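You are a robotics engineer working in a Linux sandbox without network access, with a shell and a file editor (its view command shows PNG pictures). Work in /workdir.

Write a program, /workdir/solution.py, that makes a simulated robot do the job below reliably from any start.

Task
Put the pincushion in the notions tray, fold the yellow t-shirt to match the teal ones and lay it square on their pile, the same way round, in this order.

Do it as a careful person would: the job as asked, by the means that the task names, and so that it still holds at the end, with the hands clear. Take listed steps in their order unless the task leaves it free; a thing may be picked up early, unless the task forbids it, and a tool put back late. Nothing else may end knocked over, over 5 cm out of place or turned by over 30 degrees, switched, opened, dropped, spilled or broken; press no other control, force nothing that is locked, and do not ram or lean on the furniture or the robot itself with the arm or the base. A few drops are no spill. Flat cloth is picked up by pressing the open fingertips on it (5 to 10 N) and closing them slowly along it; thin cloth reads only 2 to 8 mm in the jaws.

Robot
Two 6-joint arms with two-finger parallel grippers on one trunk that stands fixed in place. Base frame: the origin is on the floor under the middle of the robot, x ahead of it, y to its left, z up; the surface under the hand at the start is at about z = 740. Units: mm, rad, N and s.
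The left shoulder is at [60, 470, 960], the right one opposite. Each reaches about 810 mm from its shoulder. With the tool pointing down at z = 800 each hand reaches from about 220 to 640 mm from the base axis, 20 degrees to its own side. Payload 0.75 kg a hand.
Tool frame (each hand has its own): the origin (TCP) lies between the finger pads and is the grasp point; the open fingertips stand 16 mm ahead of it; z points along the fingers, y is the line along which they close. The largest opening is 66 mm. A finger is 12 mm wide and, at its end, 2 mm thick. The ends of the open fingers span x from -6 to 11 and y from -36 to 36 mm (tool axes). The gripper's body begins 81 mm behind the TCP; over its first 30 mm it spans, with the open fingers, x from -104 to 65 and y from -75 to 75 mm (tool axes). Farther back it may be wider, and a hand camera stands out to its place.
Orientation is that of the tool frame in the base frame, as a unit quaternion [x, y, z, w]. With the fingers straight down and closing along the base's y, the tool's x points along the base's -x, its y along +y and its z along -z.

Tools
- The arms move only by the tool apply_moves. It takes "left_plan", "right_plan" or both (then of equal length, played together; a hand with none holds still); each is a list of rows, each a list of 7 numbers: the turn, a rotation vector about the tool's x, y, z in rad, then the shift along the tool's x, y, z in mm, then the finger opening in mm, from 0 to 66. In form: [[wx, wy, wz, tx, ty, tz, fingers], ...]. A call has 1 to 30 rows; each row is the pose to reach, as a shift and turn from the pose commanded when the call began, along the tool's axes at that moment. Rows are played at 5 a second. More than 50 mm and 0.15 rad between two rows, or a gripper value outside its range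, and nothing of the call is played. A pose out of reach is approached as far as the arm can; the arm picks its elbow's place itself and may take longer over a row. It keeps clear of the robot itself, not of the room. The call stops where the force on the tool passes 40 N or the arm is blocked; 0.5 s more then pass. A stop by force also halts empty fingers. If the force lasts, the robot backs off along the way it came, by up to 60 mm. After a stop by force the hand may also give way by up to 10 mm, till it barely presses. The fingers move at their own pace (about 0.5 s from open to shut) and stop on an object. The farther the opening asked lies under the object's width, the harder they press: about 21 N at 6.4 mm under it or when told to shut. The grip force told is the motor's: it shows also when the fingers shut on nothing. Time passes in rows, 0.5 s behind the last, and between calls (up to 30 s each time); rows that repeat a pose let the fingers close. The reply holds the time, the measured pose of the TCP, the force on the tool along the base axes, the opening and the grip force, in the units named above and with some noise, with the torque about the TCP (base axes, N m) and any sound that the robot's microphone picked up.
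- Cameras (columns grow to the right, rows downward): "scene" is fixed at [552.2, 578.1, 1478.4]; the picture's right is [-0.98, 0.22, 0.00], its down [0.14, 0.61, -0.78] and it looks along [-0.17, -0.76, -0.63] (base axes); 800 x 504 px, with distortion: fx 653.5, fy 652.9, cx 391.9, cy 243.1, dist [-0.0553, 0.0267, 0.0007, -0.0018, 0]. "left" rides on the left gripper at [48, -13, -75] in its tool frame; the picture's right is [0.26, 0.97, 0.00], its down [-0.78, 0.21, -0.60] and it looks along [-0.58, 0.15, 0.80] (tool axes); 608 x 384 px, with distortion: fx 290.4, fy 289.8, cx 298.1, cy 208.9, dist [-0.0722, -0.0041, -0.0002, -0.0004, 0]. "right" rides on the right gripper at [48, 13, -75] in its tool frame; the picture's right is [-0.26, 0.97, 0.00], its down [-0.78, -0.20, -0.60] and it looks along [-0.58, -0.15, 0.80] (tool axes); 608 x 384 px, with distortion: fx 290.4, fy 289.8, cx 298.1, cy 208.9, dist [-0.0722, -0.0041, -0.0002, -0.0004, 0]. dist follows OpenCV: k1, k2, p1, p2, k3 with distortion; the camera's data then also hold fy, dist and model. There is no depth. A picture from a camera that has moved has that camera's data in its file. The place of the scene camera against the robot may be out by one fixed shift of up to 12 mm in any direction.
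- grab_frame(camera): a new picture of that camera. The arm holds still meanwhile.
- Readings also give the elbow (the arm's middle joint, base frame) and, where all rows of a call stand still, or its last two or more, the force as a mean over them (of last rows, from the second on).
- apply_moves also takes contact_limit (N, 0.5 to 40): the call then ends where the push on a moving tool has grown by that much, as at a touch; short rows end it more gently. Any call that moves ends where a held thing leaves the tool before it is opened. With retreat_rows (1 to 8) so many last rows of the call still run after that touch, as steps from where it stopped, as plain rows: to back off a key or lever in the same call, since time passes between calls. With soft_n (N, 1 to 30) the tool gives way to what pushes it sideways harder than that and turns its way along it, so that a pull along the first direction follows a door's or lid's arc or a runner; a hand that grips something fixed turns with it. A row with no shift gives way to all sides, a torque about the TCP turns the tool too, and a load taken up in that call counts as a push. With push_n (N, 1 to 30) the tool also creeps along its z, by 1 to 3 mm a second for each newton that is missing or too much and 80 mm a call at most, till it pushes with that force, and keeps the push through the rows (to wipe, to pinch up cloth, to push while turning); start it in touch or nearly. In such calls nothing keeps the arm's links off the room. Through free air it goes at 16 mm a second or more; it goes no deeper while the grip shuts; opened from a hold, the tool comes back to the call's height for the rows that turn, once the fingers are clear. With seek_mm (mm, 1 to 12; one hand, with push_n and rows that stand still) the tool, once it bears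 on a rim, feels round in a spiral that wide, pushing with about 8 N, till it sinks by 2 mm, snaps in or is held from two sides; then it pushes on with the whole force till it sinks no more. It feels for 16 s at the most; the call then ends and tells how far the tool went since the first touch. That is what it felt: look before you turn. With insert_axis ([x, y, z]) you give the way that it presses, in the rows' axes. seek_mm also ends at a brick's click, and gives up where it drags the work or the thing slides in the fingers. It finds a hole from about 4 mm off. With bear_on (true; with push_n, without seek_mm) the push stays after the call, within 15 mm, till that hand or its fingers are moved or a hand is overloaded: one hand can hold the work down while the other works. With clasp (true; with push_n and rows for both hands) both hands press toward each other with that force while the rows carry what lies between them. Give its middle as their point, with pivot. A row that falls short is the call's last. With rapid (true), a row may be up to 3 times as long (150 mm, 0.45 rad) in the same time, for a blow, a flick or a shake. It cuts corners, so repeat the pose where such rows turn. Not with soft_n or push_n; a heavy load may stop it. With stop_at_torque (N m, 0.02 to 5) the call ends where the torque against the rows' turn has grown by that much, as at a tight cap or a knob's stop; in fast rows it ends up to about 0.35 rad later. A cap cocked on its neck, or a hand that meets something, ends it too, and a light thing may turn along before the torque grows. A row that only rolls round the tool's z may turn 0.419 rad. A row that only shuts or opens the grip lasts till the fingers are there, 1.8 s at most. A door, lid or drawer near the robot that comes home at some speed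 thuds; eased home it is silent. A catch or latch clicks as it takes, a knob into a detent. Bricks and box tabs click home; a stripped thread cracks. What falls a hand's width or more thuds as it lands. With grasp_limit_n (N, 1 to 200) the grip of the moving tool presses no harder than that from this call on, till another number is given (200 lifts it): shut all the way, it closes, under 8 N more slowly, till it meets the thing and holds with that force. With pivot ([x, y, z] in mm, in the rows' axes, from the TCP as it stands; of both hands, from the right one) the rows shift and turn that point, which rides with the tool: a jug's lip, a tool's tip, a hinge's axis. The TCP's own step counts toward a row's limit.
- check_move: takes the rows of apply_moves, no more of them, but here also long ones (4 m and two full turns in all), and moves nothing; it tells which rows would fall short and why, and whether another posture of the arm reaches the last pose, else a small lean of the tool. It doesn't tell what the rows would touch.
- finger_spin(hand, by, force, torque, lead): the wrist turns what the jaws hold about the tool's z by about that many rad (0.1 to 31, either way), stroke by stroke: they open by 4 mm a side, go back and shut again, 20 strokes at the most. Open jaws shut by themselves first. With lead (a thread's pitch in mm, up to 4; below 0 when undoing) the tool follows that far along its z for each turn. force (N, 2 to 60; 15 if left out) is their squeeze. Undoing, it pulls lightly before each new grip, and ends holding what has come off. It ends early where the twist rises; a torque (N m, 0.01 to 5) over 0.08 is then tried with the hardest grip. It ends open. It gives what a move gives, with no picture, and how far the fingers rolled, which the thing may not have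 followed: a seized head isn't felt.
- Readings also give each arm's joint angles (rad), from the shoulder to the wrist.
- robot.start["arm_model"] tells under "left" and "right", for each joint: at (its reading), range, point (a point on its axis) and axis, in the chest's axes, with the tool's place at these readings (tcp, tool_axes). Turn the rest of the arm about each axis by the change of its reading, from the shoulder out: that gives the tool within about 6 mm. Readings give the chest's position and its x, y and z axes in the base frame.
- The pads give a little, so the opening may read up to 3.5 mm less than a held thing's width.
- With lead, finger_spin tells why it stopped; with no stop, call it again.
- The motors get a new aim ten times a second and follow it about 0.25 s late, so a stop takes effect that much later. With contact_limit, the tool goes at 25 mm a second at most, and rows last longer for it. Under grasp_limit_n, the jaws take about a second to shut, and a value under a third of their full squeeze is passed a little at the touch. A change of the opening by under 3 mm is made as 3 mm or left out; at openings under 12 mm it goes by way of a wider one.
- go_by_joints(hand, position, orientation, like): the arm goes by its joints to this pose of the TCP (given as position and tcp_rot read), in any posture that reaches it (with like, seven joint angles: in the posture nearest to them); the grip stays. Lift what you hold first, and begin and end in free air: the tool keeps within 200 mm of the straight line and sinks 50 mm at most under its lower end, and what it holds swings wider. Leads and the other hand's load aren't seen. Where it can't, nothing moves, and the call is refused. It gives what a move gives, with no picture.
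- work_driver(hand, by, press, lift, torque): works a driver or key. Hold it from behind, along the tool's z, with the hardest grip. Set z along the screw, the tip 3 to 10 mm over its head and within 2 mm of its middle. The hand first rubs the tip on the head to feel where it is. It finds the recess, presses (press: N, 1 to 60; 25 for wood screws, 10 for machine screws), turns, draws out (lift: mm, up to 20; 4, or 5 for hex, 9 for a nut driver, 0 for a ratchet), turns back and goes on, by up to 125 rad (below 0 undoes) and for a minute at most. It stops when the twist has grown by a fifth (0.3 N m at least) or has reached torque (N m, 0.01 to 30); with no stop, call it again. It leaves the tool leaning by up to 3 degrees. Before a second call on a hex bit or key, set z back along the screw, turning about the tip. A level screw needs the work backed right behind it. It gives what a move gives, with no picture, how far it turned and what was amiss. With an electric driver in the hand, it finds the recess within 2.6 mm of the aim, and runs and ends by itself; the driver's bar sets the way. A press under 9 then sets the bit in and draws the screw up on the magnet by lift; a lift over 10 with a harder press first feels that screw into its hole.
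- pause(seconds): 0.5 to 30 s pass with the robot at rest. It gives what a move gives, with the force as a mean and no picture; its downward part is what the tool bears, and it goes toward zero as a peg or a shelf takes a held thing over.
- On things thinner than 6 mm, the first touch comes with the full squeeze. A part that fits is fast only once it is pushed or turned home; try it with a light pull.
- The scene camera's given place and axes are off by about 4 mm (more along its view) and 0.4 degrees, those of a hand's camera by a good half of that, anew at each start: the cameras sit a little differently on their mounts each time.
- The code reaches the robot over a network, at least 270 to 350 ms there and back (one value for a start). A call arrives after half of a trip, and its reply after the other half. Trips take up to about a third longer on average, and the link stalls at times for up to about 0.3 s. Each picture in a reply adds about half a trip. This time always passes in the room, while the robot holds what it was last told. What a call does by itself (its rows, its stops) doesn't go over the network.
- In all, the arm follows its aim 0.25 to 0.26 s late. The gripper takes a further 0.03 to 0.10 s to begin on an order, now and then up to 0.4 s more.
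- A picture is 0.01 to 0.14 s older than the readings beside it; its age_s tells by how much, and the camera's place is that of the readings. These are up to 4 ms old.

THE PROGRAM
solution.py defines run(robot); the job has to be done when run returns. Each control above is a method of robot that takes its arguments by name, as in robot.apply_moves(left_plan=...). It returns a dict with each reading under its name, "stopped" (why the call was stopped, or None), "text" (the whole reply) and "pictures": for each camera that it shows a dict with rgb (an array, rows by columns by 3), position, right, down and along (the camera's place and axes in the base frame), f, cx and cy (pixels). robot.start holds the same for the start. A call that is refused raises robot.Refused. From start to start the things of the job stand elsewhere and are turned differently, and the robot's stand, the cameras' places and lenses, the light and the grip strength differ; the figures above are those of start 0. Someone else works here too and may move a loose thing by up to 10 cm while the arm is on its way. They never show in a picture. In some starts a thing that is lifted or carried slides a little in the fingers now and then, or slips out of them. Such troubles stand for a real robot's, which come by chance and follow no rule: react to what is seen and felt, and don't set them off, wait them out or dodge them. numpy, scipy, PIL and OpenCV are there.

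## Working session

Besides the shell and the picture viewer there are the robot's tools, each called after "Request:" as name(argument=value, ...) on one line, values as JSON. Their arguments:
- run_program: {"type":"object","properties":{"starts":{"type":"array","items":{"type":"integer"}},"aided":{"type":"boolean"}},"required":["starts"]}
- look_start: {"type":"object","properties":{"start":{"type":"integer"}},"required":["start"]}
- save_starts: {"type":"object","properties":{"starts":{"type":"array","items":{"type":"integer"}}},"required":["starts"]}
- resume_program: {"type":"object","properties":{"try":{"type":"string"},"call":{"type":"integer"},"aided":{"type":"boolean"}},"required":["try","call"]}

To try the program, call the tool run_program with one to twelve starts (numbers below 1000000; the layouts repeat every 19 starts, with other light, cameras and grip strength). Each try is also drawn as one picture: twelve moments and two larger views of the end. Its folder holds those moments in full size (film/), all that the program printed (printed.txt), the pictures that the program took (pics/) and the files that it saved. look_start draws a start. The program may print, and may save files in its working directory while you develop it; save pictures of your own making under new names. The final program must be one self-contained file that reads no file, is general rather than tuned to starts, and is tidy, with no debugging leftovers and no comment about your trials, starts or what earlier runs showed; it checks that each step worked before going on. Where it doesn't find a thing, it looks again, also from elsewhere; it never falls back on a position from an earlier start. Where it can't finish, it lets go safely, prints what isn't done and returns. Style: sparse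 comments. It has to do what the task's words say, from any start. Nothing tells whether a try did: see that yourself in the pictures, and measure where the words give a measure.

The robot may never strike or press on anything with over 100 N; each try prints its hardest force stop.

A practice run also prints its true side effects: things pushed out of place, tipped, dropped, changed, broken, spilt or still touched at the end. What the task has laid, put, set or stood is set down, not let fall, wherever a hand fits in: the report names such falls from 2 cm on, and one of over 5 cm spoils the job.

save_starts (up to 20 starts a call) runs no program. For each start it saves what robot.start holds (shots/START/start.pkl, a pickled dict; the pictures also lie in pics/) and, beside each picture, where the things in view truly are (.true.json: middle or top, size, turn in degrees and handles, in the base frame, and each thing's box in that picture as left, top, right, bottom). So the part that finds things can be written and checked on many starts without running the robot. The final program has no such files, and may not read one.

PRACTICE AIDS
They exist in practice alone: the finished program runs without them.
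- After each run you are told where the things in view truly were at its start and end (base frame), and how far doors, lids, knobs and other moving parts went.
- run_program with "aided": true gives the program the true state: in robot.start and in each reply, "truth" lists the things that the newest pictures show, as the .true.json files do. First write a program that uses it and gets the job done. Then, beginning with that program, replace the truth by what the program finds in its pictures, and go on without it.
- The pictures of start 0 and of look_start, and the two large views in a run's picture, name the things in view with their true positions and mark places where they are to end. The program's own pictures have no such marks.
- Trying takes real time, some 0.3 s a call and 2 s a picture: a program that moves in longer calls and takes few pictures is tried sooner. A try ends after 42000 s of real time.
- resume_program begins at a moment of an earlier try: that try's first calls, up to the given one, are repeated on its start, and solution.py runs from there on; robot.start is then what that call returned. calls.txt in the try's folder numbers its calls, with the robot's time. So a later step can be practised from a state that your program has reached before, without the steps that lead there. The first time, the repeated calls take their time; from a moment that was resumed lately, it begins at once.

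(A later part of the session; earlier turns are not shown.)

View /workdir/tmp/m0.png

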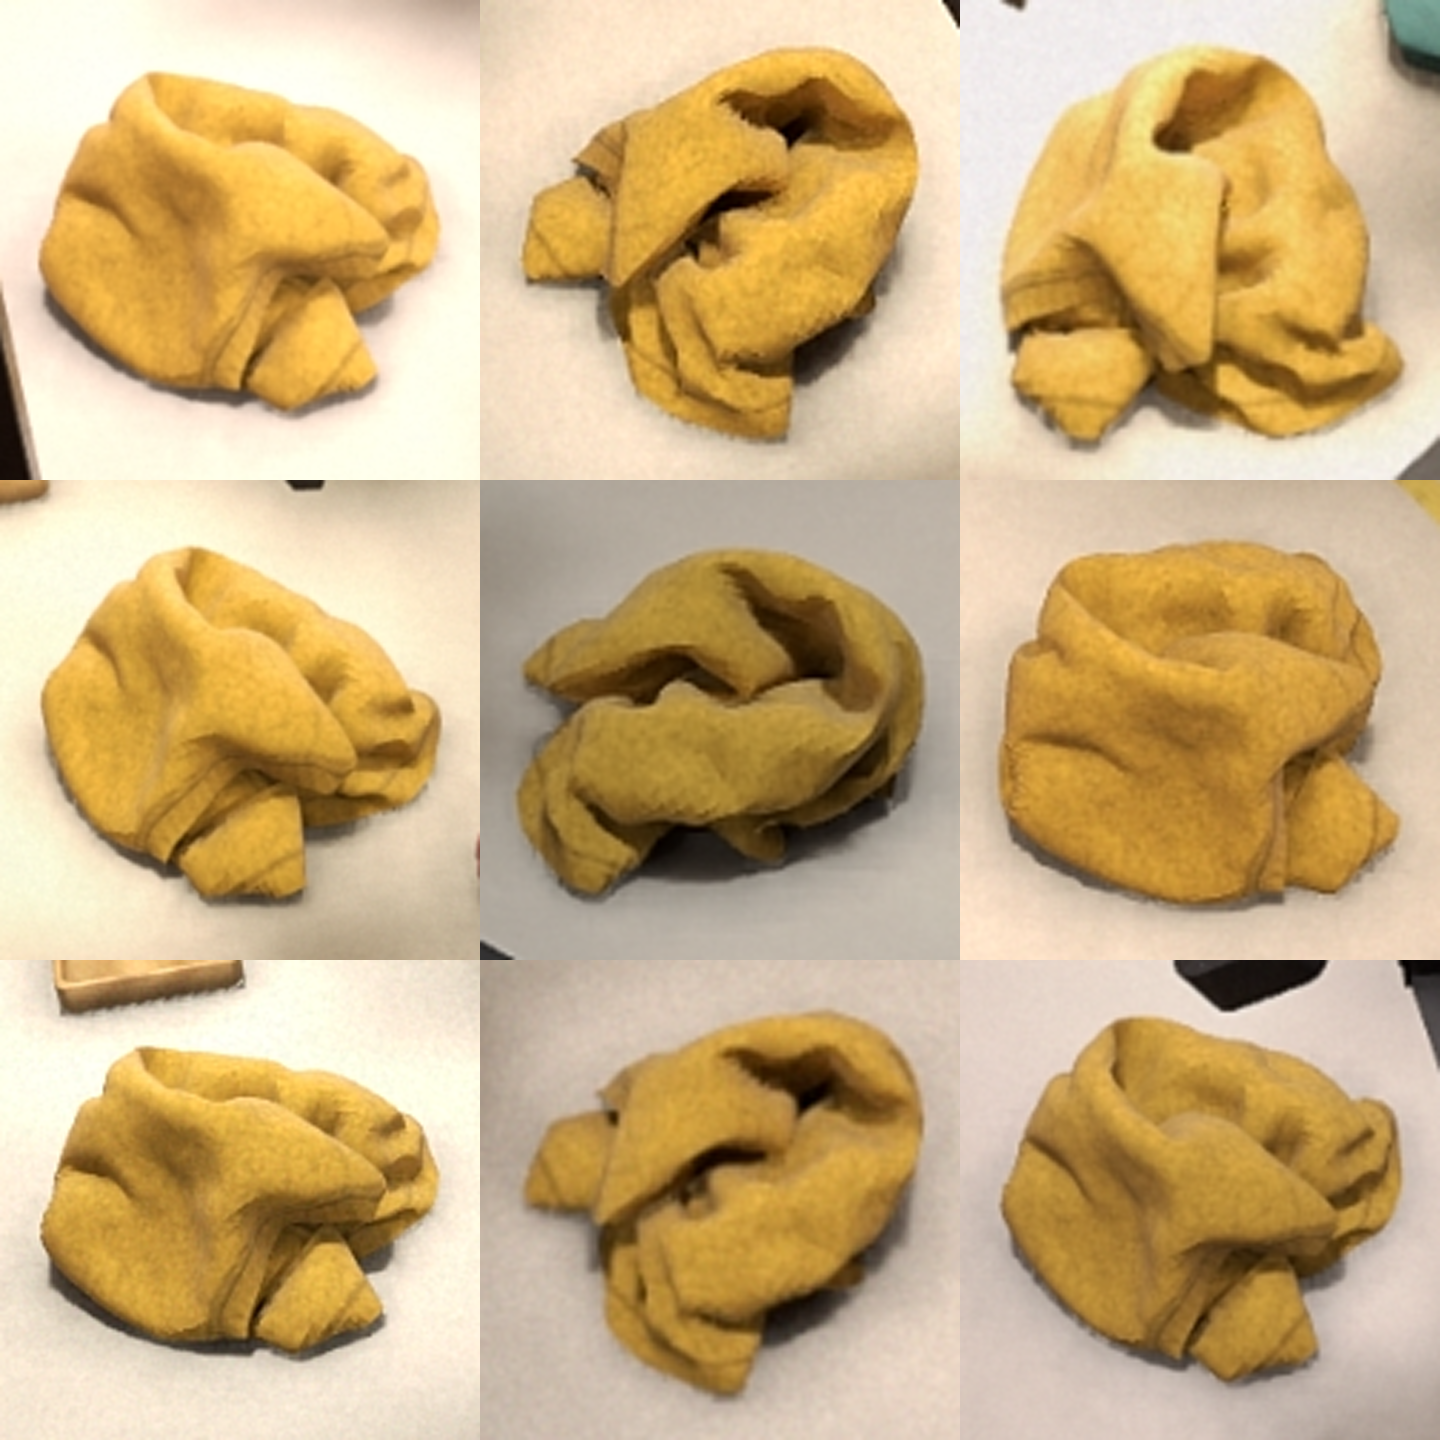

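View /workdir/tmp/m1.png

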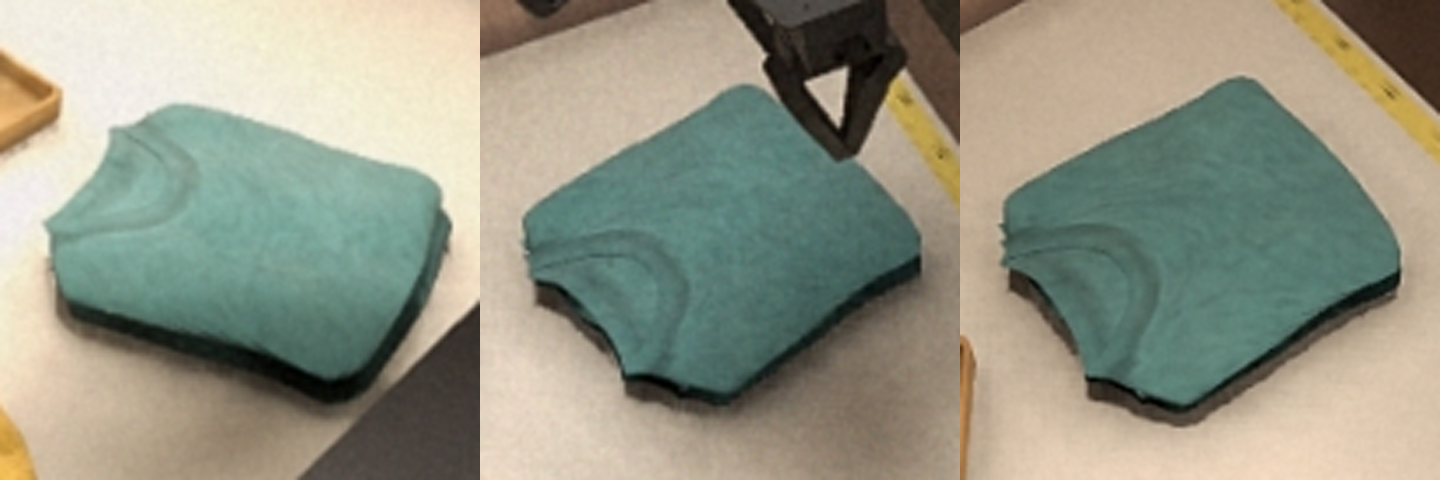

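```bash
cd /workdir; mkdir -p dev; cat > dev/lib0.py <<'EOF'
import time, pickle
import numpy as np, cv2
from scipy.spatial.transform import Rotation as Rot
np.set_printoptions(suppress=True, linewidth=200, precision=1)
SIDES = ("left", "right")
def unit(v):
    v = np.asarray(v, float); return v / np.linalg.norm(v)
def tool(yaw=0.0, lean=0.0, lean_dir=None):
    """fingers down; yaw (deg) of the camera side; lean (deg): fingertips toward lean_dir."""
    R = Rot.from_euler("z", yaw, degrees=True).as_matrix() @ np.diag([-1.0, 1.0, -1.0])
    a = np.radians(yaw if lean_dir is None else lean_dir)
    return Rot.from_rotvec(np.radians(lean) * np.array([np.sin(a), -np.cos(a), 0])).as_matrix() @ R
class Bot:
    def __init__(s, robot):
        s.robot = robot; s.last = robot.start
        s.p = {h: np.array(robot.start[h + "_position"], float) for h in SIDES}
        s.R = {h: Rot.from_quat(robot.start[h + "_tcp_rot"]).as_matrix() for h in SIDES}
        s.g = {h: 66.0 if robot.start[h + "_opening"] > 60 else 0.0 for h in SIDES}
        s.n = 0; s.log = []
    def pos(s, h): return np.array(s.last[h + "_position"], float)
    def rot(s, h): return Rot.from_quat(s.last[h + "_tcp_rot"]).as_matrix()
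    def play(s, paths, **kw):
        n = max(len(v) for v in paths.values())
        for i in range(0, n, 30):
            plans = {}; ends = {}
            for h, path in paths.items():
                path = list(path) + [path[-1]] * (n - len(path))
                rows = []
                for p, R, g in path[i:i + 30]:
                    rows.append([*map(float, Rot.from_matrix(s.R[h].T @ R).as_rotvec()), *map(float, s.R[h].T @ (np.asarray(p) - s.p[h])), float(g)])
                    ends[h] = (np.array(p, float), R, g)
                plans[h + "_plan"] = rows
            t0 = time.time()
            s.last = s.robot.apply_moves(**plans, **kw)
            for h in paths:
                s.p[h], s.R[h], s.g[h] = ends[h]
                if s.last["stopped"]:
                    s.p[h], s.R[h] = s.pos(h), s.rot(h)
                print(f"  t={s.last['t']:.1f} wall={time.time()-t0:.1f} {h} cmd", ends[h][0], "err", s.pos(h) - ends[h][0], "rot", np.degrees(Rot.from_matrix(s.rot(h) @ ends[h][1].T).as_rotvec()), "F", s.last[h + "_ft_force"], "open", s.last[h + "_opening"], s.last["stopped"] or "")
            if s.last["stopped"]:
                print(s.last["text"]); break
        return s.last
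    def go(s, step=40, turn=0.13, hold=0, left=None, right=None, **kw):
        goals = {h: g for h, g in (("left", left), ("right", right)) if g is not None}
        n = 1; G = {}
        for h, g in goals.items():
            g = list(g) + [None] * (3 - len(g))
            p = s.p[h] if g[0] is None else np.array(g[0], float)
            R = s.R[h] if g[1] is None else g[1]
            o = s.g[h] if g[2] is None else g[2]
            w = Rot.from_matrix(R @ s.R[h].T).as_rotvec()
            G[h] = p, w, o
            n = max(n, int(np.ceil(np.linalg.norm(p - s.p[h]) / step)), int(np.ceil(np.linalg.norm(w) / turn)))
        paths = {h: [(s.p[h] + (p - s.p[h]) * u, Rot.from_rotvec(w * u).as_matrix() @ s.R[h], o) for u in list(np.arange(1, n + 1) / n) + [1] * hold] for h, (p, w, o) in G.items()}
        return s.play(paths, **kw)
    def snap(s, cam, name=""):
        t0 = time.time()
        r = s.robot.grab_frame(camera=cam)
        s.n += 1
        pic = r["pictures"][cam]
        pickle.dump({k: v for k, v in r.items()}, open(f"snap_{s.n:03d}_{cam}_{name}.pkl", "wb"))
        print(f"  snap {s.n} {cam} {name} wall={time.time()-t0:.1f}")
        for t in r.get("truth", []):
            if "yellow" in t["name"]: print("   ", t)
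        return pic
def thing(r, name):
    return [t for t in r["truth"] if name in t["name"] and "centre" in t][0]
EOF
cat > dev/e1.py <<'EOF'
def run(robot):
    b = Bot(robot)
    print(robot.start.keys())
    Y = thing(robot.start, "yellow"); c = np.array(Y["centre"])
    r = b.go(left=([380, 200, 1100], tool(0, -10)), right=([380, -250, 1100], tool(0, -10)), hold=2)
    print(r["text"]); print(r.keys(), r["pictures"].keys())
    b.snap("scene"); b.snap("left"); r = robot.grab_frame(camera="right"); print(r["text"], r.keys())
    neck = np.array(Y["neck"])
    b.go(left=([neck[0], neck[1] - 10, 880], tool(-45, 0)), hold=2)
    b.snap("left")
    r = b.go(left=([neck[0], neck[1] - 10, 765], tool(-45, 0)), step=20, hold=2)
    b.snap("left")
    b.go(left=(None, None, 0), hold=3)
    b.snap("left")
    b.go(left=([400, 0, 1000], None), hold=2)
    b.snap("scene")
    b.go(left=([400, 0, 1250], tool(-45, 45)), hold=2)
    b.snap("scene"); b.snap("right")
    t0 = time.time(); r = robot.pause(seconds=3); print(time.time() - t0, r["text"])
    b.snap("scene")
EOF
cat dev/lib0.py dev/e1.py > solution.py
```

```text
(no output)
```

Request:
run_program(starts=[8], aided=true)

```text
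start 8: the program ran to its end; ended at 26 s after 17 calls; force stops 0; side effects: new tee is still touched; picture: runs/002_start8/film.png
truly, at the start (base frame, mm): pincushion middle [327.0, 175.0, 756.0], turned -85.0 degrees; notions tray top [648.0, -386.0, 745.0], turned -126.0 degrees; yellow t-shirt middle [441.0, -43.0, 770.0], its own corners (two of the hem, then the upper outer ends) [[385.0, -55.0, 741.0], [403.0, 7.0, 741.0], [431.0, 54.0, 741.0], [483.0, -65.0, 741.0]], the middle of its top edge [433.0, 9.0, 773.0], 22% lying open; folded teal t-shirt middle [425.0, -396.0, 770.0], turned -92.0 degrees; folded teal t-shirt middle [419.0, -403.0, 750.0], turned -95.0 degrees
truly, at the end (base frame, mm): pincushion middle [327.0, 175.0, 756.0], turned -85.0 degrees; notions tray top [648.0, -386.0, 745.0], turned -126.0 degrees; yellow t-shirt middle [426.0, 2.0, 1001.0], its own corners (two of the hem, then the upper outer ends) [[448.0, -42.0, 824.0], [430.0, 16.0, 828.0], [383.0, 2.0, 986.0], [449.0, 67.0, 976.0]], the middle of its top edge [426.0, 2.0, 1174.0], 12% lying open; folded teal t-shirt middle [425.0, -396.0, 770.0], turned -92.0 degrees; folded teal t-shirt middle [419.0, -403.0, 750.0], turned -95.0 degrees
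0, 13.0, 760.0]}
  t=17.7 wall=28.6 left cmd [ 400.    0. 1000.] err [  8.3  14.4 -51.7] rot [0.2 0.7 2.9] F [-4.3, 5.2, 0.0] open 2.7 
  snap 6 scene  wall=4.3
    {'name': 'yellow t-shirt', 'centre': [422.0, -23.0, 801.0], 'corners': [[515.0, -30.0, 743.0], [372.0, 84.0, 764.0], [332.0, -68.0, 745.0], [426.0, -110.0, 814.0]], 'top_z': 951.0, 'own_corners': [[385.0, -55.0, 741.0], [400.0, 7.0, 742.0], [366.0, 76.0, 753.0], [478.0, 5.0, 741.0]], 'lies_open': 0.19, 'neck': [416.0, 14.0, 928.0]}
  t=20.8 wall=22.9 left cmd [ 400.    0. 1250.] err [  9.8  11.4 -64.7] rot [1.6 1.4 3.2] F [-0.8, 1.8, -4.7] open 2.7 
  snap 7 scene  wall=3.2
    {'name': 'yellow t-shirt', 'centre': [430.0, 5.0, 999.0], 'corners': [[500.0, 57.0, 974.0], [384.0, 39.0, 1142.0], [359.0, -48.0, 854.0], [498.0, -42.0, 915.0]], 'top_z': 1189.0, 'own_corners': [[456.0, -35.0, 822.0], [441.0, 23.0, 826.0], [387.0, 6.0, 984.0], [453.0, 69.0, 975.0]], 'lies_open': 0.12, 'neck': [427.0, 2.0, 1172.0]}
  snap 8 right  wall=6.6
    {'name': 'yellow t-shirt', 'centre': [424.0, -1.0, 999.0], 'corners': [[492.0, 51.0, 970.0], [383.0, 38.0, 1142.0], [350.0, -64.0, 859.0], [490.0, -49.0, 914.0]], 'top_z': 1189.0, 'own_corners': [[444.0, -47.0, 823.0], [426.0, 10.0, 826.0], [381.0, -2.0, 985.0], [447.0, 64.0, 973.0]], 'lies_open': 0.13, 'neck': [427.0, 2.0, 1173.0]}
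34.227516174316406 t: 25.6
left_position: [409.4, 11.3, 1187.0]
left_tcp_rot: [0.333, 0.868, -0.131, 0.343]
left_ft_force: [-0.4, 1.3, -2.5]
left_mean force: [-0.06, 1.12, -3.75]
left_torque: [0.0, -0.04, -0.03]
left_opening: 2.7
left_grasp_force: 5.3
left_joint angles: [0.977, 0.38, 0.0, 0.791, -0.178, 1.237, 0.237]
left_elbow: [152.8, 332.1, 1216.1]
right_position: [380.2, -250.1, 1100.1]
right_tcp_rot: [0.0, 0.996, 0.004, -0.089]
right_ft_force: [-0.9, -1.0, 0.1]
right_mean force: [-0.71, -0.21, -0.01]
right_torque: [-0.02, 0.0, -0.02]
right_opening: 66.0
right_grasp_force: 0.0
right_joint angles: [0.552, 0.216, 0.0, 1.164, 0.105, 1.908, 0.579]
right_elbow: [165.0, -406.0, 1240.0]
chest position: [0.1, -0.0, 959.9]
chest axes: [[1.0, 0.0, 0.0], [0.0, 1.0, 0.0], [0.0, 0.0, 1.0]]
  snap 9 scene  wall=2.1
    {'name': 'yellow t-shirt', 'centre': [426.0, 1.0, 1001.0], 'corners': [[494.0, 53.0, 973.0], [383.0, 38.0, 1144.0], [352.0, -57.0, 859.0], [492.0, -47.0, 916.0]], 'top_z': 1191.0, 'own_corners': [[447.0, -44.0, 824.0], [430.0, 15.0, 827.0], [383.0, 1.0, 986.0], [449.0, 66.0, 976.0]], 'lies_open': 0.13, 'neck': [426.0, 2.0, 1174.0]}
```

```bash
cd /workdir; ls -R runs | head -80; cat runs/002_start8/printed.txt | cut -c1-260 | head -90; cat runs/002_start8/calls.txt | cut -c1-200
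```

```text
runs:
002_start8

runs/002_start8:
calls.txt
film
film.png
pics
printed.txt
snap_001_scene_.pkl
snap_002_left_.pkl
snap_003_left_.pkl
snap_004_left_.pkl
snap_005_left_.pkl
snap_006_scene_.pkl
snap_007_scene_.pkl
snap_008_right_.pkl
snap_009_scene_.pkl
solution.py

runs/002_start8/film:
00_0s.png
01_2s.png
02_2s.png
03_9s.png
04_15s.png
05_15s.png
06_18s.png
07_18s.png
08_21s.png
09_26s.png
10_26s.png
11_26s.png

runs/002_start8/pics:
000_left.json
000_left.png
000_right.json
000_right.png
000_scene.json
000_scene.png
002_scene.json
002_scene.png
003_left.json
003_left.png
004_right.json
004_right.png
006_left.json
006_left.png
009_left.json
009_left.png
012_left.json
012_left.png
014_scene.json
014_scene.png
016_scene.json
016_scene.png
017_right.json
017_right.png
019_scene.json
019_scene.png
dict_keys(['stopped', 'text', 't', 'left_position', 'left_tcp_rot', 'left_ft_force', 'left_torque', 'left_opening', 'left_grasp_force', 'left_joint angles', 'left_elbow', 'right_position', 'right_tcp_rot', 'right_ft_force', 'right_torque', 'right_opening', 'ri
  t=1.9 wall=1.3 left cmd [ 380.  200. 1100.] err [-1.1  0.3  0.4] rot [-0.2  0.1  0.5] F [-7.0, 4.0, -4.6] open 66.0 
  t=1.9 wall=1.3 right cmd [ 380. -250. 1100.] err [-1.3 -0.6  0.7] rot [ 0.2  0.4 -0. ] F [-4.8, -3.3, -3.7] open 66.0 
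t: 1.9
left_position: [378.9, 200.3, 1100.4]
left_tcp_rot: [-0.004, 0.996, -0.002, -0.088]
left_ft_force: [-7.0, 4.0, -4.6]
left_mean force: [-5.31, 3.84, -3.84]
left_torque: [0.02, -0.08, 0.11]
left_opening: 66.0
left_grasp_force: 0.0
left_joint angles: [0.649, 0.328, 0.0, 0.998, 0.119, 1.951, 0.691]
left_elbow: [182.1, 377.2, 1224.9]
right_position: [378.7, -250.6, 1100.7]
right_tcp_rot: [0.0, 0.996, 0.002, -0.091]
right_ft_force: [-4.8, -3.3, -3.7]
right_mean force: [-6.76, -3.57, -4.26]
right_torque: [-0.01, -0.05, -0.1]
right_opening: 66.0
right_grasp_force: 0.1
right_joint angles: [0.552, 0.216, 0.0, 1.166, 0.105, 1.913, 0.579]
right_elbow: [164.0, -406.1, 1240.2]
left joints allow a turn about the tool's z of: [3.665, -2.269]
right joints allow a turn about the tool's z of: [2.443, -3.491]
chest position: [0.1, -0.0, 959.9]
chest axes: [[1.0, 0.0, 0.0], [0.0, 1.0, 0.0], [0.0, 0.0, 1.0]]
dict_keys(['stopped', 'text', 't', 'left_position', 'left_tcp_rot', 'left_ft_force', 'left_mean force', 'left_torque', 'left_opening', 'left_grasp_force', 'left_joint angles', 'left_elbow', 'right_position', 'right_tcp_rot', 'right_ft_force', 'right_mean force
  snap 1 scene  wall=0.9
    {'name': 'yellow t-shirt', 'centre': [441.0, -43.0, 770.0], 'corners': [[535.0, -50.0, 766.0], [407.0, 56.0, 745.0], [333.0, -67.0, 744.0], [448.0, -120.0, 803.0]], 'top_z': 839.0, 'own_corners': [[385.0, -55.0, 741.0], [403.0, 7.0, 741.0], [431.0, 54.0, 7
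  snap 2 left  wall=0.7
    {'name': 'yellow t-shirt', 'centre': [441.0, -43.0, 770.0], 'corners': [[535.0, -50.0, 766.0], [407.0, 56.0, 745.0], [333.0, -67.0, 744.0], [448.0, -120.0, 803.0]], 'top_z': 839.0, 'own_corners': [[385.0, -55.0, 741.0], [403.0, 7.0, 741.0], [431.0, 54.0, 7
taken dict_keys(['stopped', 'text', 'taken', 'truth', 'pictures'])
  t=5.7 wall=1.6 left cmd [433.  -1. 880.] err [-2.8 13.9 14.6] rot [0.1 0.8 3.5] F [-4.0, 5.3, -0.1] open 66.0 
  snap 3 left  wall=0.6
    {'name': 'yellow t-shirt', 'centre': [441.0, -43.0, 770.0], 'corners': [[535.0, -50.0, 766.0], [407.0, 56.0, 745.0], [333.0, -67.0, 744.0], [448.0, -120.0, 803.0]], 'top_z': 839.0, 'own_corners': [[385.0, -55.0, 741.0], [403.0, 7.0, 741.0], [431.0, 54.0, 7
  t=8.6 wall=9.7 left cmd [433.  -1. 765.] err [-1.  11.9 20.1] rot [-0.5  0.3  3.5] F [-0.1, -0.8, 2.3] open 66.0 
  snap 4 left  wall=7.1
    {'name': 'yellow t-shirt', 'centre': [440.0, -42.0, 766.0], 'corners': [[532.0, -39.0, 765.0], [400.0, 55.0, 748.0], [332.0, -67.0, 745.0], [474.0, -113.0, 748.0]], 'top_z': 828.0, 'own_corners': [[385.0, -55.0, 741.0], [403.0, 7.0, 741.0], [431.0, 55.0, 7
  t=15.4 wall=72.5 left cmd [433.  -1. 765.] err [-2.6 13.9 14.8] rot [0.  0.6 3.4] F [0.2, -0.7, 1.5] open 2.7 
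  snap 5 left  wall=5.9
    {'name': 'yellow t-shirt', 'centre': [442.0, -40.0, 765.0], 'corners': [[534.0, -40.0, 763.0], [412.0, 63.0, 747.0], [332.0, -66.0, 745.0], [474.0, -113.0, 748.0]], 'top_z': 823.0, 'own_corners': [[385.0, -55.0, 741.0], [402.0, 6.0, 741.0], [436.0, 61.0, 7
  t=17.7 wall=28.6 left cmd [ 400.    0. 1000.] err [  8.3  14.4 -51.7] rot [0.2 0.7 2.9] F [-4.3, 5.2, 0.0] open 2.7 
  snap 6 scene  wall=4.3
    {'name': 'yellow t-shirt', 'centre': [422.0, -23.0, 801.0], 'corners': [[515.0, -30.0, 743.0], [372.0, 84.0, 764.0], [332.0, -68.0, 745.0], [426.0, -110.0, 814.0]], 'top_z': 951.0, 'own_corners': [[385.0, -55.0, 741.0], [400.0, 7.0, 742.0], [366.0, 76.0, 7
  t=20.8 wall=22.9 left cmd [ 400.    0. 1250.] err [  9.8  11.4 -64.7] rot [1.6 1.4 3.2] F [-0.8, 1.8, -4.7] open 2.7 
  snap 7 scene  wall=3.2
    {'name': 'yellow t-shirt', 'centre': [430.0, 5.0, 999.0], 'corners': [[500.0, 57.0, 974.0], [384.0, 39.0, 1142.0], [359.0, -48.0, 854.0], [498.0, -42.0, 915.0]], 'top_z': 1189.0, 'own_corners': [[456.0, -35.0, 822.0], [441.0, 23.0, 826.0], [387.0, 6.0, 984
  snap 8 right  wall=6.6
    {'name': 'yellow t-shirt', 'centre': [424.0, -1.0, 999.0], 'corners': [[492.0, 51.0, 970.0], [383.0, 38.0, 1142.0], [350.0, -64.0, 859.0], [490.0, -49.0, 914.0]], 'top_z': 1189.0, 'own_corners': [[444.0, -47.0, 823.0], [426.0, 10.0, 826.0], [381.0, -2.0, 9
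34.227516174316406 t: 25.6
left_position: [409.4, 11.3, 1187.0]
left_tcp_rot: [0.333, 0.868, -0.131, 0.343]
left_ft_force: [-0.4, 1.3, -2.5]
left_mean force: [-0.06, 1.12, -3.75]
left_torque: [0.0, -0.04, -0.03]
left_opening: 2.7
left_grasp_force: 5.3
left_joint angles: [0.977, 0.38, 0.0, 0.791, -0.178, 1.237, 0.237]
left_elbow: [152.8, 332.1, 1216.1]
right_position: [380.2, -250.1, 1100.1]
right_tcp_rot: [0.0, 0.996, 0.004, -0.089]
right_ft_force: [-0.9, -1.0, 0.1]
right_mean force: [-0.71, -0.21, -0.01]
right_torque: [-0.02, 0.0, -0.02]
right_opening: 66.0
right_grasp_force: 0.0
right_joint angles: [0.552, 0.216, 0.0, 1.164, 0.105, 1.908, 0.579]
right_elbow: [165.0, -406.0, 1240.0]
chest position: [0.1, -0.0, 959.9]
chest axes: [[1.0, 0.0, 0.0], [0.0, 1.0, 0.0], [0.0, 0.0, 1.0]]
  snap 9 scene  wall=2.1
    {'name': 'yellow t-shirt', 'centre': [426.0, 1.0, 1001.0], 'corners': [[494.0, 53.0, 973.0], [383.0, 38.0, 1144.0], [352.0, -57.0, 859.0], [492.0, -47.0, 916.0]], 'top_z': 1191.0, 'own_corners': [[447.0, -44.0, 824.0], [430.0, 15.0, 827.0], [383.0, 1.0, 98
1 1.9 s apply_moves
2 2.2 s grab_frame
3 2.6 s grab_frame
4 3.1 s grab_frame
5 5.7 s apply_moves
6 6.0 s grab_frame
7 8.6 s apply_moves
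8 8.9 s grab_frame
9 15.4 s apply_moves
10 15.7 s grab_frame
11 17.7 s apply_moves
12 18.0 s grab_frame
13 20.8 s apply_moves
14 21.1 s grab_frame
15 21.6 s grab_frame
16 25.6 s pause
17 25.9 s grab_frame
```

View /workdir/runs/002_start8/film.png

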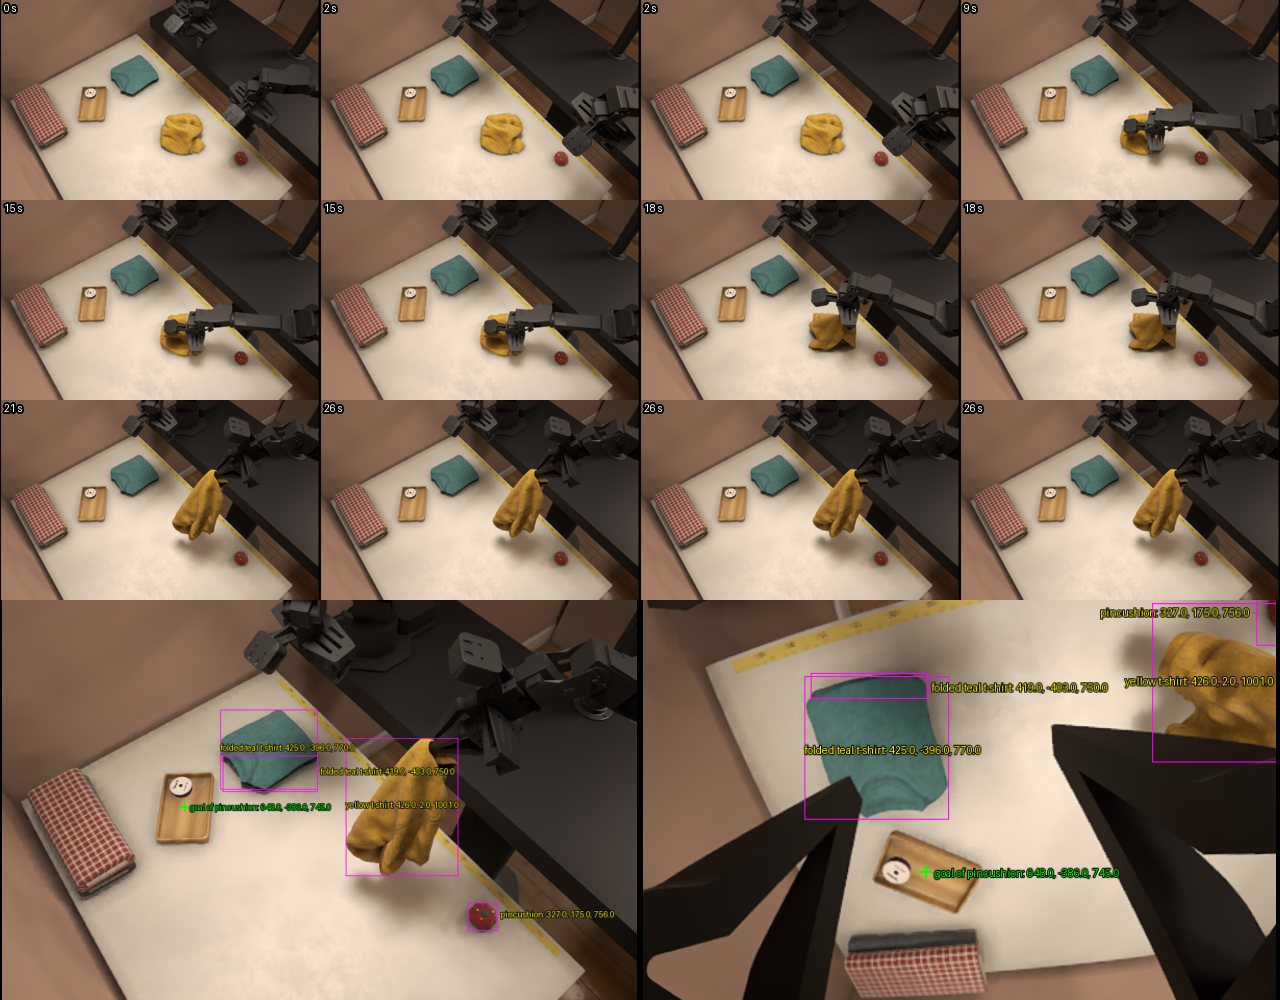

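```bash
cd /workdir; cat > dev/mont.py <<'EOF'
import sys,cv2,numpy as np
out=sys.argv[1]; cols=int(sys.argv[2]); w=int(sys.argv[3]); files=sys.argv[4:]
ims=[]
for f in files:
    im=cv2.imread(f); h=int(round(w*0.63))
    s=min(w/im.shape[1],h/im.shape[0]); im=cv2.resize(im,None,fx=s,fy=s,interpolation=cv2.INTER_AREA if s<1 else cv2.INTER_CUBIC)
    c=np.zeros((h,w,3),np.uint8); c[:im.shape[0],:im.shape[1]]=im[:h,:w]
    cv2.putText(c,f.split('/')[-1][:-4],(5,16),0,0.5,(0,255,0),1); ims.append(c)
while len(ims)%cols: ims.append(ims[0]*0)
cv2.imwrite(out,np.vstack([np.hstack(ims[i:i+cols]) for i in range(0,len(ims),cols)]))
EOF
cd runs/002_start8/pics; python3 /workdir/dev/mont.py /workdir/tmp/m0.png 2 800 003_left.png 006_left.png 009_left.png 012_left.png 014_scene.png 019_scene.png
```

```text
(no output)
```

View /workdir/tmp/m0.png

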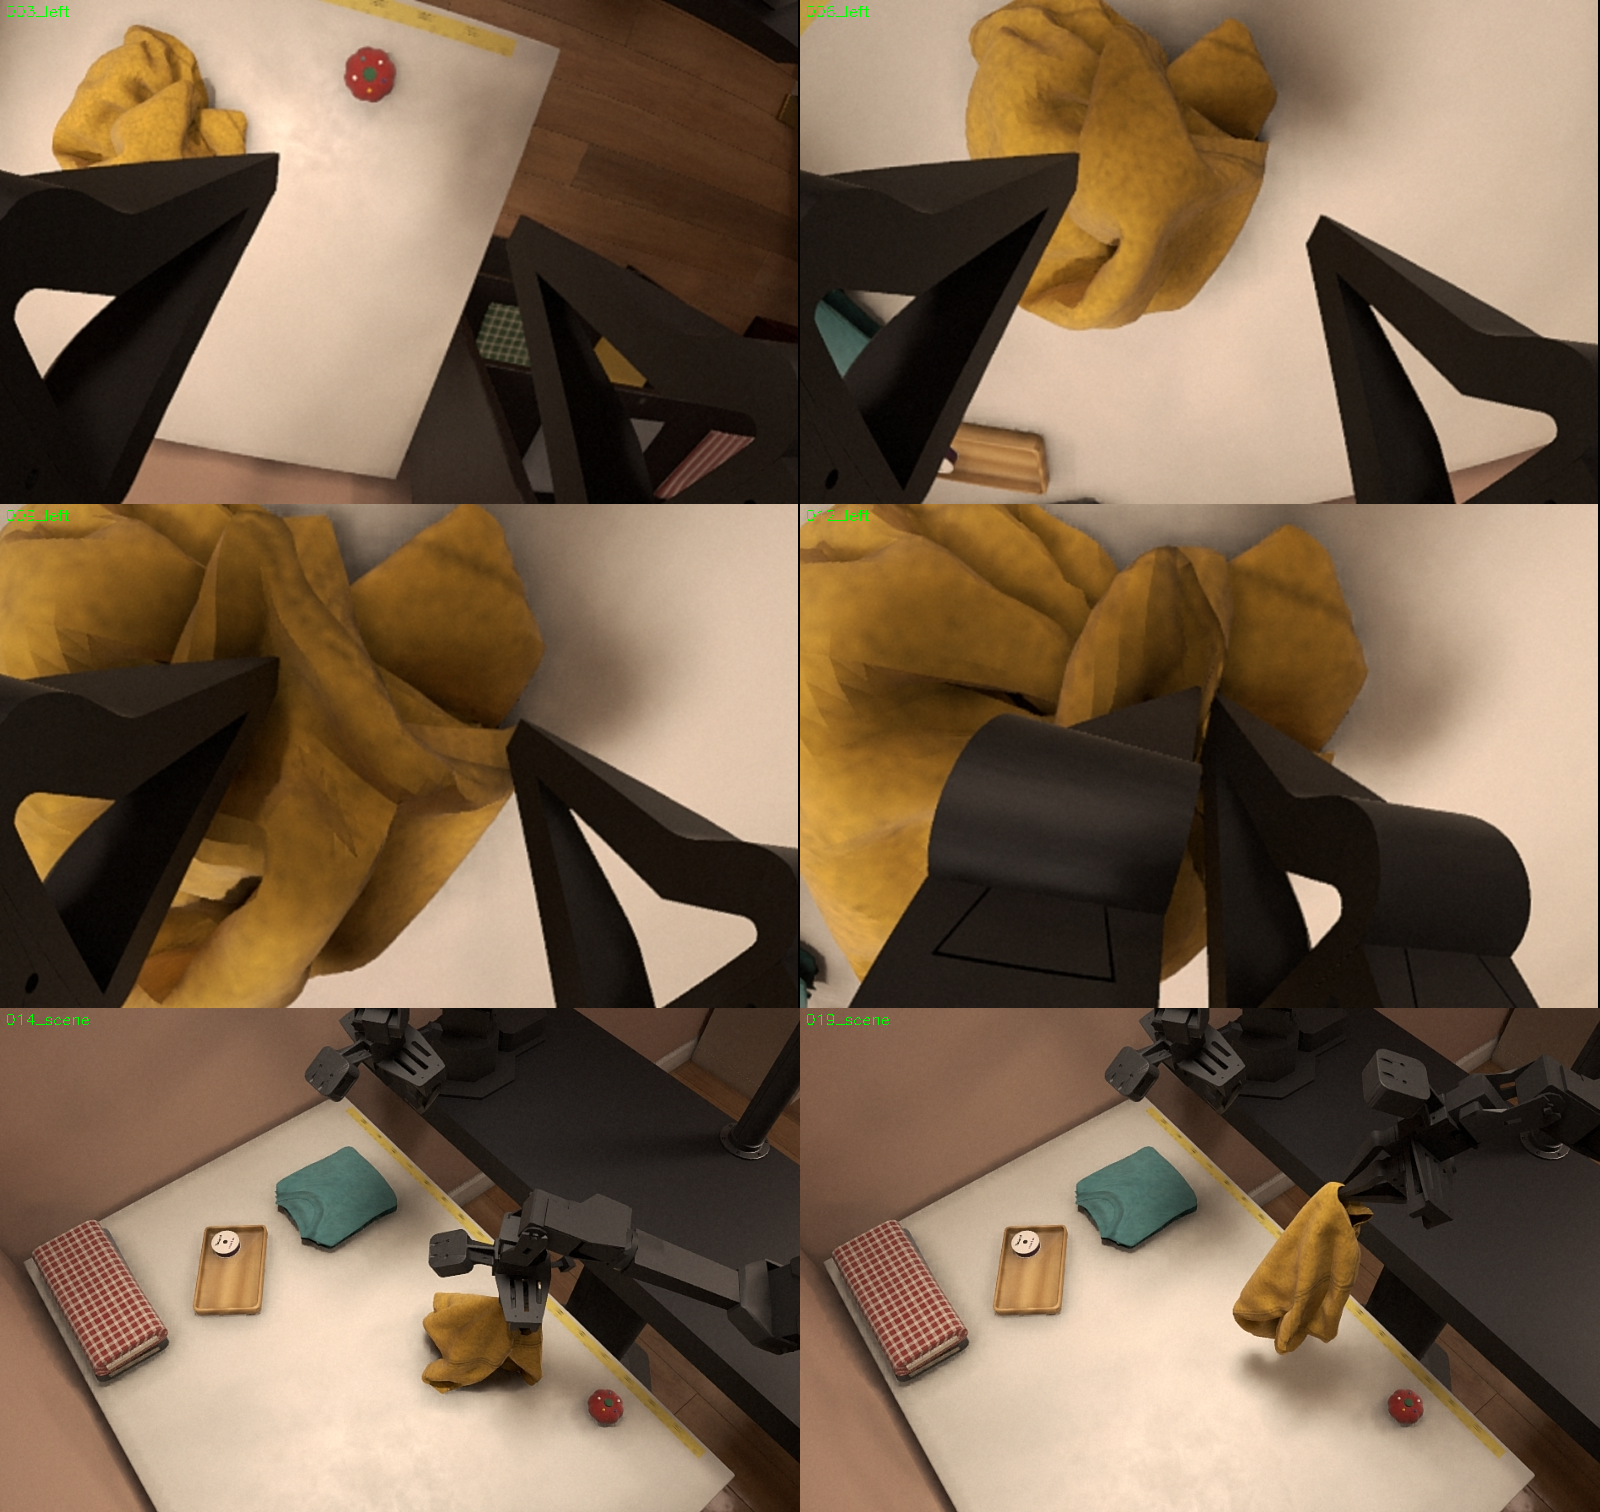

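Request:
save_starts(starts=[19,20,21,22,23,24,25,26,27,28,29,30,31,32,33,34,35,36,37,46])

```text
shots/19: start.pkl, pics/000_scene.true.json, pics/000_right.true.json, pics/000_left.true.json
shots/20: start.pkl, pics/000_scene.true.json, pics/000_right.true.json, pics/000_left.true.json
shots/21: start.pkl, pics/000_scene.true.json, pics/000_right.true.json, pics/000_left.true.json
shots/22: start.pkl, pics/000_scene.true.json, pics/000_right.true.json, pics/000_left.true.json
shots/23: start.pkl, pics/000_scene.true.json, pics/000_right.true.json, pics/000_left.true.json
shots/24: start.pkl, pics/000_scene.true.json, pics/000_right.true.json, pics/000_left.true.json
shots/25: start.pkl, pics/000_scene.true.json, pics/000_right.true.json, pics/000_left.true.json
shots/26: start.pkl, pics/000_scene.true.json, pics/000_right.true.json, pics/000_left.true.json
shots/27: start.pkl, pics/000_scene.true.json, pics/000_right.true.json, pics/000_left.true.json
shots/28: start.pkl, pics/000_scene.true.json, pics/000_right.true.json, pics/000_left.true.json
shots/29: start.pkl, pics/000_scene.true.json, pics/000_right.true.json, pics/000_left.true.json
shots/30: start.pkl, pics/000_scene.true.json, pics/000_right.true.json, pics/000_left.true.json
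shots/31: start.pkl, pics/000_scene.true.json, pics/000_right.true.json, pics/000_left.true.json
shots/32: start.pkl, pics/000_scene.true.json, pics/000_right.true.json, pics/000_left.true.json
shots/33: start.pkl, pics/000_scene.true.json, pics/000_right.true.json, pics/000_left.true.json
shots/34: start.pkl, pics/000_scene.true.json, pics/000_right.true.json, pics/000_left.true.json
shots/35: start.pkl, pics/000_scene.true.json, pics/000_right.true.json, pics/000_left.true.json
shots/36: start.pkl, pics/000_scene.true.json, pics/000_right.true.json, pics/000_left.true.json
shots/37: start.pkl, pics/000_scene.true.json, pics/000_right.true.json, pics/000_left.true.json
shots/46: start.pkl, pics/000_scene.true.json, pics/000_right.true.json, pics/000_left.true.json
```

```bash
cd /workdir; cat > dev/cam.py <<'EOF'
import numpy as np, cv2, json, pickle
def project(pic, P):
    P=np.asarray(P,float); d=P-np.asarray(pic['position'])
    x=d@np.asarray(pic['right']); y=d@np.asarray(pic['down']); z=np.maximum(d@np.asarray(pic['along']),1e-6)
    x=x/z;y=y/z; r2=x*x+y*y; k1,k2,p1,p2,k3=pic['dist']
    f=1+k1*r2+k2*r2*r2
    u=pic['cx']+pic['f']*(x*f+2*p1*x*y+p2*(r2+2*x*x)); v=pic['cy']+pic['fy']*(y*f+p1*(r2+2*y*y)+2*p2*x*y)
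    bad=r2>2.5
    return np.stack([np.where(bad,-1e4,u),np.where(bad,-1e4,v)],-1)
def ortho(pic,z=740,x0=100,x1=1000,y0=-800,y1=600,res=2):
    # rows: x descending (far at top), cols: y descending (left at left)
    X,Y=np.meshgrid(np.arange(x1,x0,-res),np.arange(y1,y0,-res),indexing='ij')
    uv=project(pic,np.stack([X,Y,np.full(X.shape,z)],-1)).astype(np.float32)
    return cv2.remap(pic['rgb'],uv[...,0],uv[...,1],cv2.INTER_CUBIC)
def load(png):
    pic=json.load(open(png[:-4]+'.json')); pic['rgb']=cv2.imread(png)[:,:,::-1].copy(); return pic
def grid(im,x0=100,x1=1000,y0=-800,y1=600,res=2,step=100):
    im=im.copy()
    for x in range(-(-x0//step)*step,x1+1,step):
        for y in range(-(-y0//step)*step,y1+1,step):
            cv2.drawMarker(im,(int((y1-y)/res),int((x1-x)/res)),(0,0,255) if y else (255,0,0),cv2.MARKER_CROSS,5)
        cv2.putText(im,str(x),(0,int((x1-x)/res)+4),0,0.35,(0,255,0))
    for y in range(-(-y0//step)*step,y1+1,step): cv2.putText(im,str(y),(int((y1-y)/res)-10,10),0,0.35,(0,255,0))
    return im
EOF
python3 -c "
import sys; sys.path.insert(0,'dev')
from cam import *
ims=[]
for s in [1,2,3,4,5,6,7,8,10,11,13,15]:
    d=pickle.load(open(f'shots/{s}/start.pkl','rb'))
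    im=grid(ortho(d['pictures']['scene'],res=2.4),res=2.4)[:,:,::-1].copy()
    cv2.putText(im,str(s),(30,50),0,1.,(0,255,0),2)
    ims.append(im)
cv2.imwrite('tmp/m0.png',np.vstack([np.hstack(ims[i:i+3]) for i in range(0,12,3)]))
"
```

```text
(no output)
```

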